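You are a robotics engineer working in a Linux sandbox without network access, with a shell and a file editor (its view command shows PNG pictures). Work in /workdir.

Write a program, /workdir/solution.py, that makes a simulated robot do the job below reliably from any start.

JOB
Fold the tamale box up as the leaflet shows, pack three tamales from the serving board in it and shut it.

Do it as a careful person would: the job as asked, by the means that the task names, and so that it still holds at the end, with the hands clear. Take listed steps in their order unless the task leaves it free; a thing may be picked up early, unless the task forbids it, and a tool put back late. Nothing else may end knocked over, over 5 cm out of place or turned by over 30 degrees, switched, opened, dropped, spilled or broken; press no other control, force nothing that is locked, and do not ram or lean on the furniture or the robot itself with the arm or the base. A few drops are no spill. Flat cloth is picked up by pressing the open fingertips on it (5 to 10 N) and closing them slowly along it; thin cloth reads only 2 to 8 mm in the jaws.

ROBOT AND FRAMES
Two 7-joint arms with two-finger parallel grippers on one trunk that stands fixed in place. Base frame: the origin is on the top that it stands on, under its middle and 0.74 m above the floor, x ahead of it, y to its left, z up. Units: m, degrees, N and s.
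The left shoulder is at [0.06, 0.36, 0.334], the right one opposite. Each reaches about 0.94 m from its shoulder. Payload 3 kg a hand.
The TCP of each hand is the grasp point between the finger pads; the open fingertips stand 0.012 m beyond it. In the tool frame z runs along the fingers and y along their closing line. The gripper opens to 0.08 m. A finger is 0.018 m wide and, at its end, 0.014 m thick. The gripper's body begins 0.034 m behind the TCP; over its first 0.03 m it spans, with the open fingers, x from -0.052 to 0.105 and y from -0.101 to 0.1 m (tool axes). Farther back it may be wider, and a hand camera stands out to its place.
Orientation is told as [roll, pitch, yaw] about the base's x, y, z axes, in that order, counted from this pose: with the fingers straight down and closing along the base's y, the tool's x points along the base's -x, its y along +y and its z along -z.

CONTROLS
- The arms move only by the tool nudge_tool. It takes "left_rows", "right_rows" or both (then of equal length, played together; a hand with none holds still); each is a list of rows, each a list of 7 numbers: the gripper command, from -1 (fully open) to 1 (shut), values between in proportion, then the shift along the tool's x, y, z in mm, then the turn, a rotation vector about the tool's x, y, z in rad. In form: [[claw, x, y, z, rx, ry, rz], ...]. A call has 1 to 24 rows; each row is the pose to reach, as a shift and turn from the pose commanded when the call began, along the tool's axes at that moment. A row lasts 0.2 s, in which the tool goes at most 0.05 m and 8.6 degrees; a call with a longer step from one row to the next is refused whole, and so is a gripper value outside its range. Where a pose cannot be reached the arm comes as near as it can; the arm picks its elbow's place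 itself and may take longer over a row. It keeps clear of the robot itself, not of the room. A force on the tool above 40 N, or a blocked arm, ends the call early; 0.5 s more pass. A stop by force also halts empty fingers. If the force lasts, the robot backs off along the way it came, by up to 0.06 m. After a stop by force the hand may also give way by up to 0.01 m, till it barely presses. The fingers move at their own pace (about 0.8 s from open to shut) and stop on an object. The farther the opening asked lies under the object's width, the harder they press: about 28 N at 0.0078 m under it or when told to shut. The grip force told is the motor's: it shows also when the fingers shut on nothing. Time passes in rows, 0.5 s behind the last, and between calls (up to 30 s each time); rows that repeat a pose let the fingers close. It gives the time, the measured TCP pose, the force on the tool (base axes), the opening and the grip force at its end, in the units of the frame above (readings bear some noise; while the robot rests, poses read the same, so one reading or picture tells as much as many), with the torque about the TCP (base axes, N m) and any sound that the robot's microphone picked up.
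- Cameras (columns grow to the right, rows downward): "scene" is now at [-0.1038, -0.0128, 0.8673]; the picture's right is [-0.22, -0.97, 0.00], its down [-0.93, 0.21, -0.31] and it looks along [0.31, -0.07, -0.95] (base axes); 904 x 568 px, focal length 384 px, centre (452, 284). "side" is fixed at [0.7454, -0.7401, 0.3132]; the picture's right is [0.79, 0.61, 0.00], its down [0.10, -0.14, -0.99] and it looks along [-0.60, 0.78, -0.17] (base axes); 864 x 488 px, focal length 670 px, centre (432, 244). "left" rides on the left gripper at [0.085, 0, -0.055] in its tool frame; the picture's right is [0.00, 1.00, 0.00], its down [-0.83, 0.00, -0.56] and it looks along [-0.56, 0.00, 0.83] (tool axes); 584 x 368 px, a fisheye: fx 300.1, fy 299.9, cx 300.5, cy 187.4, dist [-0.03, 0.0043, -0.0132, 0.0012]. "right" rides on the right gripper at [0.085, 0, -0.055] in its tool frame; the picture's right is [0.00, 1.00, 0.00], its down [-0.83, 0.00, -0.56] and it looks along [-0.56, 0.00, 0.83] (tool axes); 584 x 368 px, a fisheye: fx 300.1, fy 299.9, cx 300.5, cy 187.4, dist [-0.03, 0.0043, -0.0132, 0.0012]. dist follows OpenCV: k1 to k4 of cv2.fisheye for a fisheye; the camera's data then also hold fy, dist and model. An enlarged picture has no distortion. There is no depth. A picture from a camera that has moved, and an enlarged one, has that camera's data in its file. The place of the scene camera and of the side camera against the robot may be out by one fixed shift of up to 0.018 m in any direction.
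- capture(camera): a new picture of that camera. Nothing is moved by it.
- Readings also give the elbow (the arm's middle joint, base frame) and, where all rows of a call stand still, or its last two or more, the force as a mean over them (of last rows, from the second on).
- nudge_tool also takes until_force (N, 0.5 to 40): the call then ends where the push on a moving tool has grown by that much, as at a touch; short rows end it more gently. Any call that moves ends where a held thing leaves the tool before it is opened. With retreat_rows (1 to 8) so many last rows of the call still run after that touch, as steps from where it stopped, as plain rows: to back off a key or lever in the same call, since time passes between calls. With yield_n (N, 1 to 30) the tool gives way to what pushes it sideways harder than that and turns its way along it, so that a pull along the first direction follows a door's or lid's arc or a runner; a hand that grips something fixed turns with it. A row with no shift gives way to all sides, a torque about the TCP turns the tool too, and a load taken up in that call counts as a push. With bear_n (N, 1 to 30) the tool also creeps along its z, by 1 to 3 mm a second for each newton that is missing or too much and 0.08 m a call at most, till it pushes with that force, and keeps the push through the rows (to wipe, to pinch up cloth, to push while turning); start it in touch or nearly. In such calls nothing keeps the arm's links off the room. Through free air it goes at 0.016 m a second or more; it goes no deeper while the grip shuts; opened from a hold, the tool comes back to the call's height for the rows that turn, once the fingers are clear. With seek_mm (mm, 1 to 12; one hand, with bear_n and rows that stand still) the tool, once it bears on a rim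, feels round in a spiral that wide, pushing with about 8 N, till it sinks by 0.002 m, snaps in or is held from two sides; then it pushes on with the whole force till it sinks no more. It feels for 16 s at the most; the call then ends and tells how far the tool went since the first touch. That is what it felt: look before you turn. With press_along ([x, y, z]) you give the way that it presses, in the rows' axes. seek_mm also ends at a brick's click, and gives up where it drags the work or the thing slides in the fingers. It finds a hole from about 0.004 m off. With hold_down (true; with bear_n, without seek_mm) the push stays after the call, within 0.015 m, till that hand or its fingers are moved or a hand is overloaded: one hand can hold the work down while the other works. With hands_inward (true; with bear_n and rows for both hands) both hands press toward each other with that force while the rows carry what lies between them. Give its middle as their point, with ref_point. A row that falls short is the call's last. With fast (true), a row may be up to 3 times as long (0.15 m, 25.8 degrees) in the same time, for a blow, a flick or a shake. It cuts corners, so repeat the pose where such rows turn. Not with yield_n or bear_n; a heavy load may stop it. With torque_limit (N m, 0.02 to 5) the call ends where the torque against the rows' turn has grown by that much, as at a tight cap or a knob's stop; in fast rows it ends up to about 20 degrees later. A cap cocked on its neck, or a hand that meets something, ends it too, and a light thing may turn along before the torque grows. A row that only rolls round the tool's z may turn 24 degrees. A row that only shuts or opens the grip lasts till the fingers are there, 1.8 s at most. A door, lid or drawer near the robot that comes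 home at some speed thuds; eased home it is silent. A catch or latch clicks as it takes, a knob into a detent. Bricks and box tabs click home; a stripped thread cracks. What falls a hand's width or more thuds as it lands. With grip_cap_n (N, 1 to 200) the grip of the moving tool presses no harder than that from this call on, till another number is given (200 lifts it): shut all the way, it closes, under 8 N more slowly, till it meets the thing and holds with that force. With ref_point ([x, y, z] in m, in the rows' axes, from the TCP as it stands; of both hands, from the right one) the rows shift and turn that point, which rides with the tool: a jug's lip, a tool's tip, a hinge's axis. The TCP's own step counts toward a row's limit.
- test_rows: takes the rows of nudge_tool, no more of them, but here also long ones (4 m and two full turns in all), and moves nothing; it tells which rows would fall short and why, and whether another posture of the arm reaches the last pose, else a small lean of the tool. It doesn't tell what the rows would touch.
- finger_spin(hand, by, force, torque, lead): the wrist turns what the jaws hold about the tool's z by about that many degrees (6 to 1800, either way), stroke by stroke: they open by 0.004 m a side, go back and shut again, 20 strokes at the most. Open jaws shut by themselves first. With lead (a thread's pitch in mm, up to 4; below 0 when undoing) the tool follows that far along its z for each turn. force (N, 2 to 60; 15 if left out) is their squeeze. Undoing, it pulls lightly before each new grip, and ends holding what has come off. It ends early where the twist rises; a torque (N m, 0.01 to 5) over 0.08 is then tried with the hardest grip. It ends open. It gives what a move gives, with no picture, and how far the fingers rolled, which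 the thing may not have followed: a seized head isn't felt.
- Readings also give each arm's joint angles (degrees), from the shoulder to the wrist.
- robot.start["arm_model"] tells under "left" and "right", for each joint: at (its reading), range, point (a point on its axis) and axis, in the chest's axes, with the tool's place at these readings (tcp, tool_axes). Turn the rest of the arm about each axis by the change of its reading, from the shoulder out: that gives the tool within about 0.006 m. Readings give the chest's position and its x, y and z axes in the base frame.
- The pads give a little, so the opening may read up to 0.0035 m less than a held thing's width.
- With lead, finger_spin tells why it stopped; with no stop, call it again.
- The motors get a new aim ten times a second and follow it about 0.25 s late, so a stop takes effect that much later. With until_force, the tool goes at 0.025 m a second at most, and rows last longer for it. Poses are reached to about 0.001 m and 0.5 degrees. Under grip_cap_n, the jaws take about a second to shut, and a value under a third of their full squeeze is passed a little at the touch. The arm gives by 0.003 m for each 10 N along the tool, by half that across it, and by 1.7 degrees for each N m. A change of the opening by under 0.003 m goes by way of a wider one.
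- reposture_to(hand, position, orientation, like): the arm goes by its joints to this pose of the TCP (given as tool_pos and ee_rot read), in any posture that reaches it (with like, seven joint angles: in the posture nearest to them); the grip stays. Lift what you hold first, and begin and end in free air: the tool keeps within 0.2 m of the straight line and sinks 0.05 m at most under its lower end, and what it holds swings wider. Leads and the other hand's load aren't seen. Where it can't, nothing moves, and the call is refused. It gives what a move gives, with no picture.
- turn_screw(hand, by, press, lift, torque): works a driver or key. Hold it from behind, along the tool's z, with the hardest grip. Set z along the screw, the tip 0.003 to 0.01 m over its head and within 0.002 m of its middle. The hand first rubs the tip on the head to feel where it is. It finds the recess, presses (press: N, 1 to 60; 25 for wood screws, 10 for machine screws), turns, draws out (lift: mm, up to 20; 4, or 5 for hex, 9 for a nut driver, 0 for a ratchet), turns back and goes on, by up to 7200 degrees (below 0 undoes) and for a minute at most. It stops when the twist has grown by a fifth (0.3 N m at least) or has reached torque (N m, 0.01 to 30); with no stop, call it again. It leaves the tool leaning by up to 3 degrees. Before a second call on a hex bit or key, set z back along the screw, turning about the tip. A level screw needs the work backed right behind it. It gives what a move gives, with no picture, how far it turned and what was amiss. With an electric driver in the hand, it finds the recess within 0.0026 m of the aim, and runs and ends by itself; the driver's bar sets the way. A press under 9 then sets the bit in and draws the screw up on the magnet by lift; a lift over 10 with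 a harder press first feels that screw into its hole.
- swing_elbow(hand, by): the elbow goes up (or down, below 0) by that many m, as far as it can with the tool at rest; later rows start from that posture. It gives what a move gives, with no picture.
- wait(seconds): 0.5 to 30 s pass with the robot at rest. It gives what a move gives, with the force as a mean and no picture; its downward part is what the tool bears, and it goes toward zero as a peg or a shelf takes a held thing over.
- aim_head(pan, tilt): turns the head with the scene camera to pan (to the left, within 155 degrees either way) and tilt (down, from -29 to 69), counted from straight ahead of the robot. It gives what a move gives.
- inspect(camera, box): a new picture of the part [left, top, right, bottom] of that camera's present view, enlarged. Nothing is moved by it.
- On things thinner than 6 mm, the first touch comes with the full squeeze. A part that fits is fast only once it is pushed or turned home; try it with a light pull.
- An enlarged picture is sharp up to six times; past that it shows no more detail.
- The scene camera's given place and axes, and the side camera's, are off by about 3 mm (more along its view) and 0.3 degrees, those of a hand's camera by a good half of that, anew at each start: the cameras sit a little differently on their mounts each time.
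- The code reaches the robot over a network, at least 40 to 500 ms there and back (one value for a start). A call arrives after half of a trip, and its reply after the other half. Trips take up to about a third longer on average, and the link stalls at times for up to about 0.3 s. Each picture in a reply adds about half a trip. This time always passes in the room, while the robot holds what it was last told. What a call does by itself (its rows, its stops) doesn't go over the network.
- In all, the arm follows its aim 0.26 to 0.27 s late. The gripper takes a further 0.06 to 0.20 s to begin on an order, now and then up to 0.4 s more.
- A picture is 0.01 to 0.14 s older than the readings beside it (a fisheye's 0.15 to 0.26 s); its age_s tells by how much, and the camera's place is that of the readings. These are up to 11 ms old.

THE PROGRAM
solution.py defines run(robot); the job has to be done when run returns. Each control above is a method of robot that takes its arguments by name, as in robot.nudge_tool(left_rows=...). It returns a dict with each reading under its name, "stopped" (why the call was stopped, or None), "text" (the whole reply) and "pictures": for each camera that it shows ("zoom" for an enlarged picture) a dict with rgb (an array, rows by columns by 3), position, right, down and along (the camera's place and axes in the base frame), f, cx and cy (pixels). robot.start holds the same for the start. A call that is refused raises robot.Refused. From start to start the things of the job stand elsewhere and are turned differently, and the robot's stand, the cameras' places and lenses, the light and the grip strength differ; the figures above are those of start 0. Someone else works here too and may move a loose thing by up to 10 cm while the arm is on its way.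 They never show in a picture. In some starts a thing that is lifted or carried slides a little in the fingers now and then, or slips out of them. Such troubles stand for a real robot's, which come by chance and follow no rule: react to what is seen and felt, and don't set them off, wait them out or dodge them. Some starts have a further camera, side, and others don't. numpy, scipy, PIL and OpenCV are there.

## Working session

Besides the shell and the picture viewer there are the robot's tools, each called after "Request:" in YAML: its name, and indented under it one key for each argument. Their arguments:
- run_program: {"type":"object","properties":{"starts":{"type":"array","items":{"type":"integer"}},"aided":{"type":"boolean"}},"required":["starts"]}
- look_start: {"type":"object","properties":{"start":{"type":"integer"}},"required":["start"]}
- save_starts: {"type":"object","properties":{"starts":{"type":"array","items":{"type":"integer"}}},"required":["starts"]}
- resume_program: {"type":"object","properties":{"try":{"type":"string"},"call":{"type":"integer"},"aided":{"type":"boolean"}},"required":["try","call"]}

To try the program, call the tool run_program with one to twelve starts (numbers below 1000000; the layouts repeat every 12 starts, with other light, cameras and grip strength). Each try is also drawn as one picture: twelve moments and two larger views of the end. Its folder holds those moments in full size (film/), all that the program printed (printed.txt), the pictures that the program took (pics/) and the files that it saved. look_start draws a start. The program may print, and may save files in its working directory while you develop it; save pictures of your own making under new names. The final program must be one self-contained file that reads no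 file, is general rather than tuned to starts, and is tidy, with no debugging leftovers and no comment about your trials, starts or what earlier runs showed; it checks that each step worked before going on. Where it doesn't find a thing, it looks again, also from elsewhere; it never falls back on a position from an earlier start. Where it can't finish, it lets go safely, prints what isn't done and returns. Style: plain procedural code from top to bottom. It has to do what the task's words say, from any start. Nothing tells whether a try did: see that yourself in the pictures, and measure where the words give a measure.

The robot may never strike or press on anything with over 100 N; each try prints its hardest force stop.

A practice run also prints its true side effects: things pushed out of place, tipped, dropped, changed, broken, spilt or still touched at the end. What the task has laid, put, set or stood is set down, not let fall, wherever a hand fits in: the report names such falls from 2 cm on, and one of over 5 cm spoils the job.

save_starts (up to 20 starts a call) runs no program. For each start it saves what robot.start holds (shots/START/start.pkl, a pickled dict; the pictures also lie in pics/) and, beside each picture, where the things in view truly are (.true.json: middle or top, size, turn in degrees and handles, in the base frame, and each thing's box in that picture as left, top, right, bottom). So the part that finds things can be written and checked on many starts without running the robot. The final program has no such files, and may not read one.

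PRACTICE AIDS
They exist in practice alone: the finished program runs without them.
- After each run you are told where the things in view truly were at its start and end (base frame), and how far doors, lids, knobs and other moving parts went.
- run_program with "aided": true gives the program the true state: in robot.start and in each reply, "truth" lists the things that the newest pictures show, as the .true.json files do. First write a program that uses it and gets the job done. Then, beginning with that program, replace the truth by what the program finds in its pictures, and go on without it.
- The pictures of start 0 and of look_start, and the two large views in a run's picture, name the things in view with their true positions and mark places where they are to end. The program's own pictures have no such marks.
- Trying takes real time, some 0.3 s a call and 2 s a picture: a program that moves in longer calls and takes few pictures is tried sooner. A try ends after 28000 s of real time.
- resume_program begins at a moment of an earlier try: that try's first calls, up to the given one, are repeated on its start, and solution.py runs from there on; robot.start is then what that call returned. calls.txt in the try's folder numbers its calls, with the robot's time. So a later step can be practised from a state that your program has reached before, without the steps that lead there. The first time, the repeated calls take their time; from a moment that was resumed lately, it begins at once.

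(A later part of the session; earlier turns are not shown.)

View /tmp/slips.png

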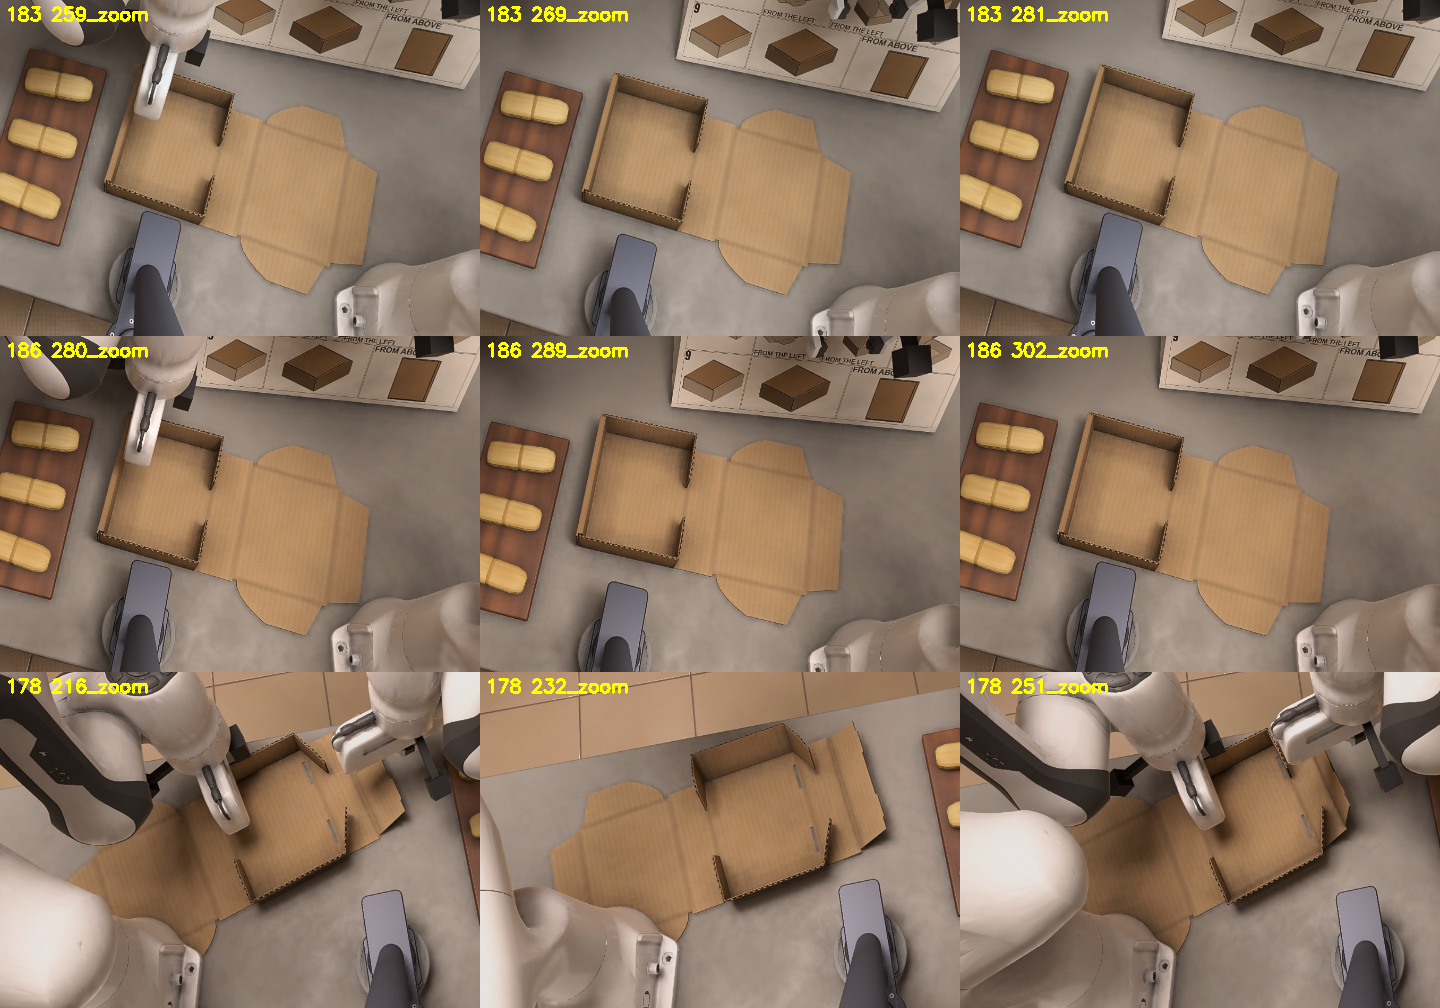

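```bash
cd /workdir && cmp solution.py runs/109_start191/solution.py && echo "solution.py is the tested file" && grep -n "^import\|^from" solution.py && grep -c "open(\|truth\|pickle" solution.py; grep -H "Trying\|Stopped\|While" runs/10[89]_start*/printed.txt; grep -l "folded, packed" runs/10[89]_start*/printed.txt | wc -l
```

```text
solution.py is the tested file
9:import itertools
10:import re
11:from contextlib import suppress
12:from types import SimpleNamespace
14:import cv2
15:import numpy as np
16:from scipy.optimize import least_squares
17:from scipy.spatial.transform import Rotation
0
runs/108_start171/printed.txt:Trying to fold the flap: the box has slid to the tips of the fingers.
runs/108_start173/printed.txt:Trying to crease the far wall: the far wall is not between the fingers.
runs/108_start174/printed.txt:Trying to pack three tamales: the tamale slipped out of the fingers.
runs/108_start175/printed.txt:Trying to pack three tamales: a finger met something beside the tamale.
runs/108_start178/printed.txt:Trying to raise the front: a hand is blocked.
runs/109_start183/printed.txt:Trying to raise the back wall: the box slipped out of the fingers.
runs/109_start186/printed.txt:Trying to raise the back wall: the box slipped out of the fingers.
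24
```

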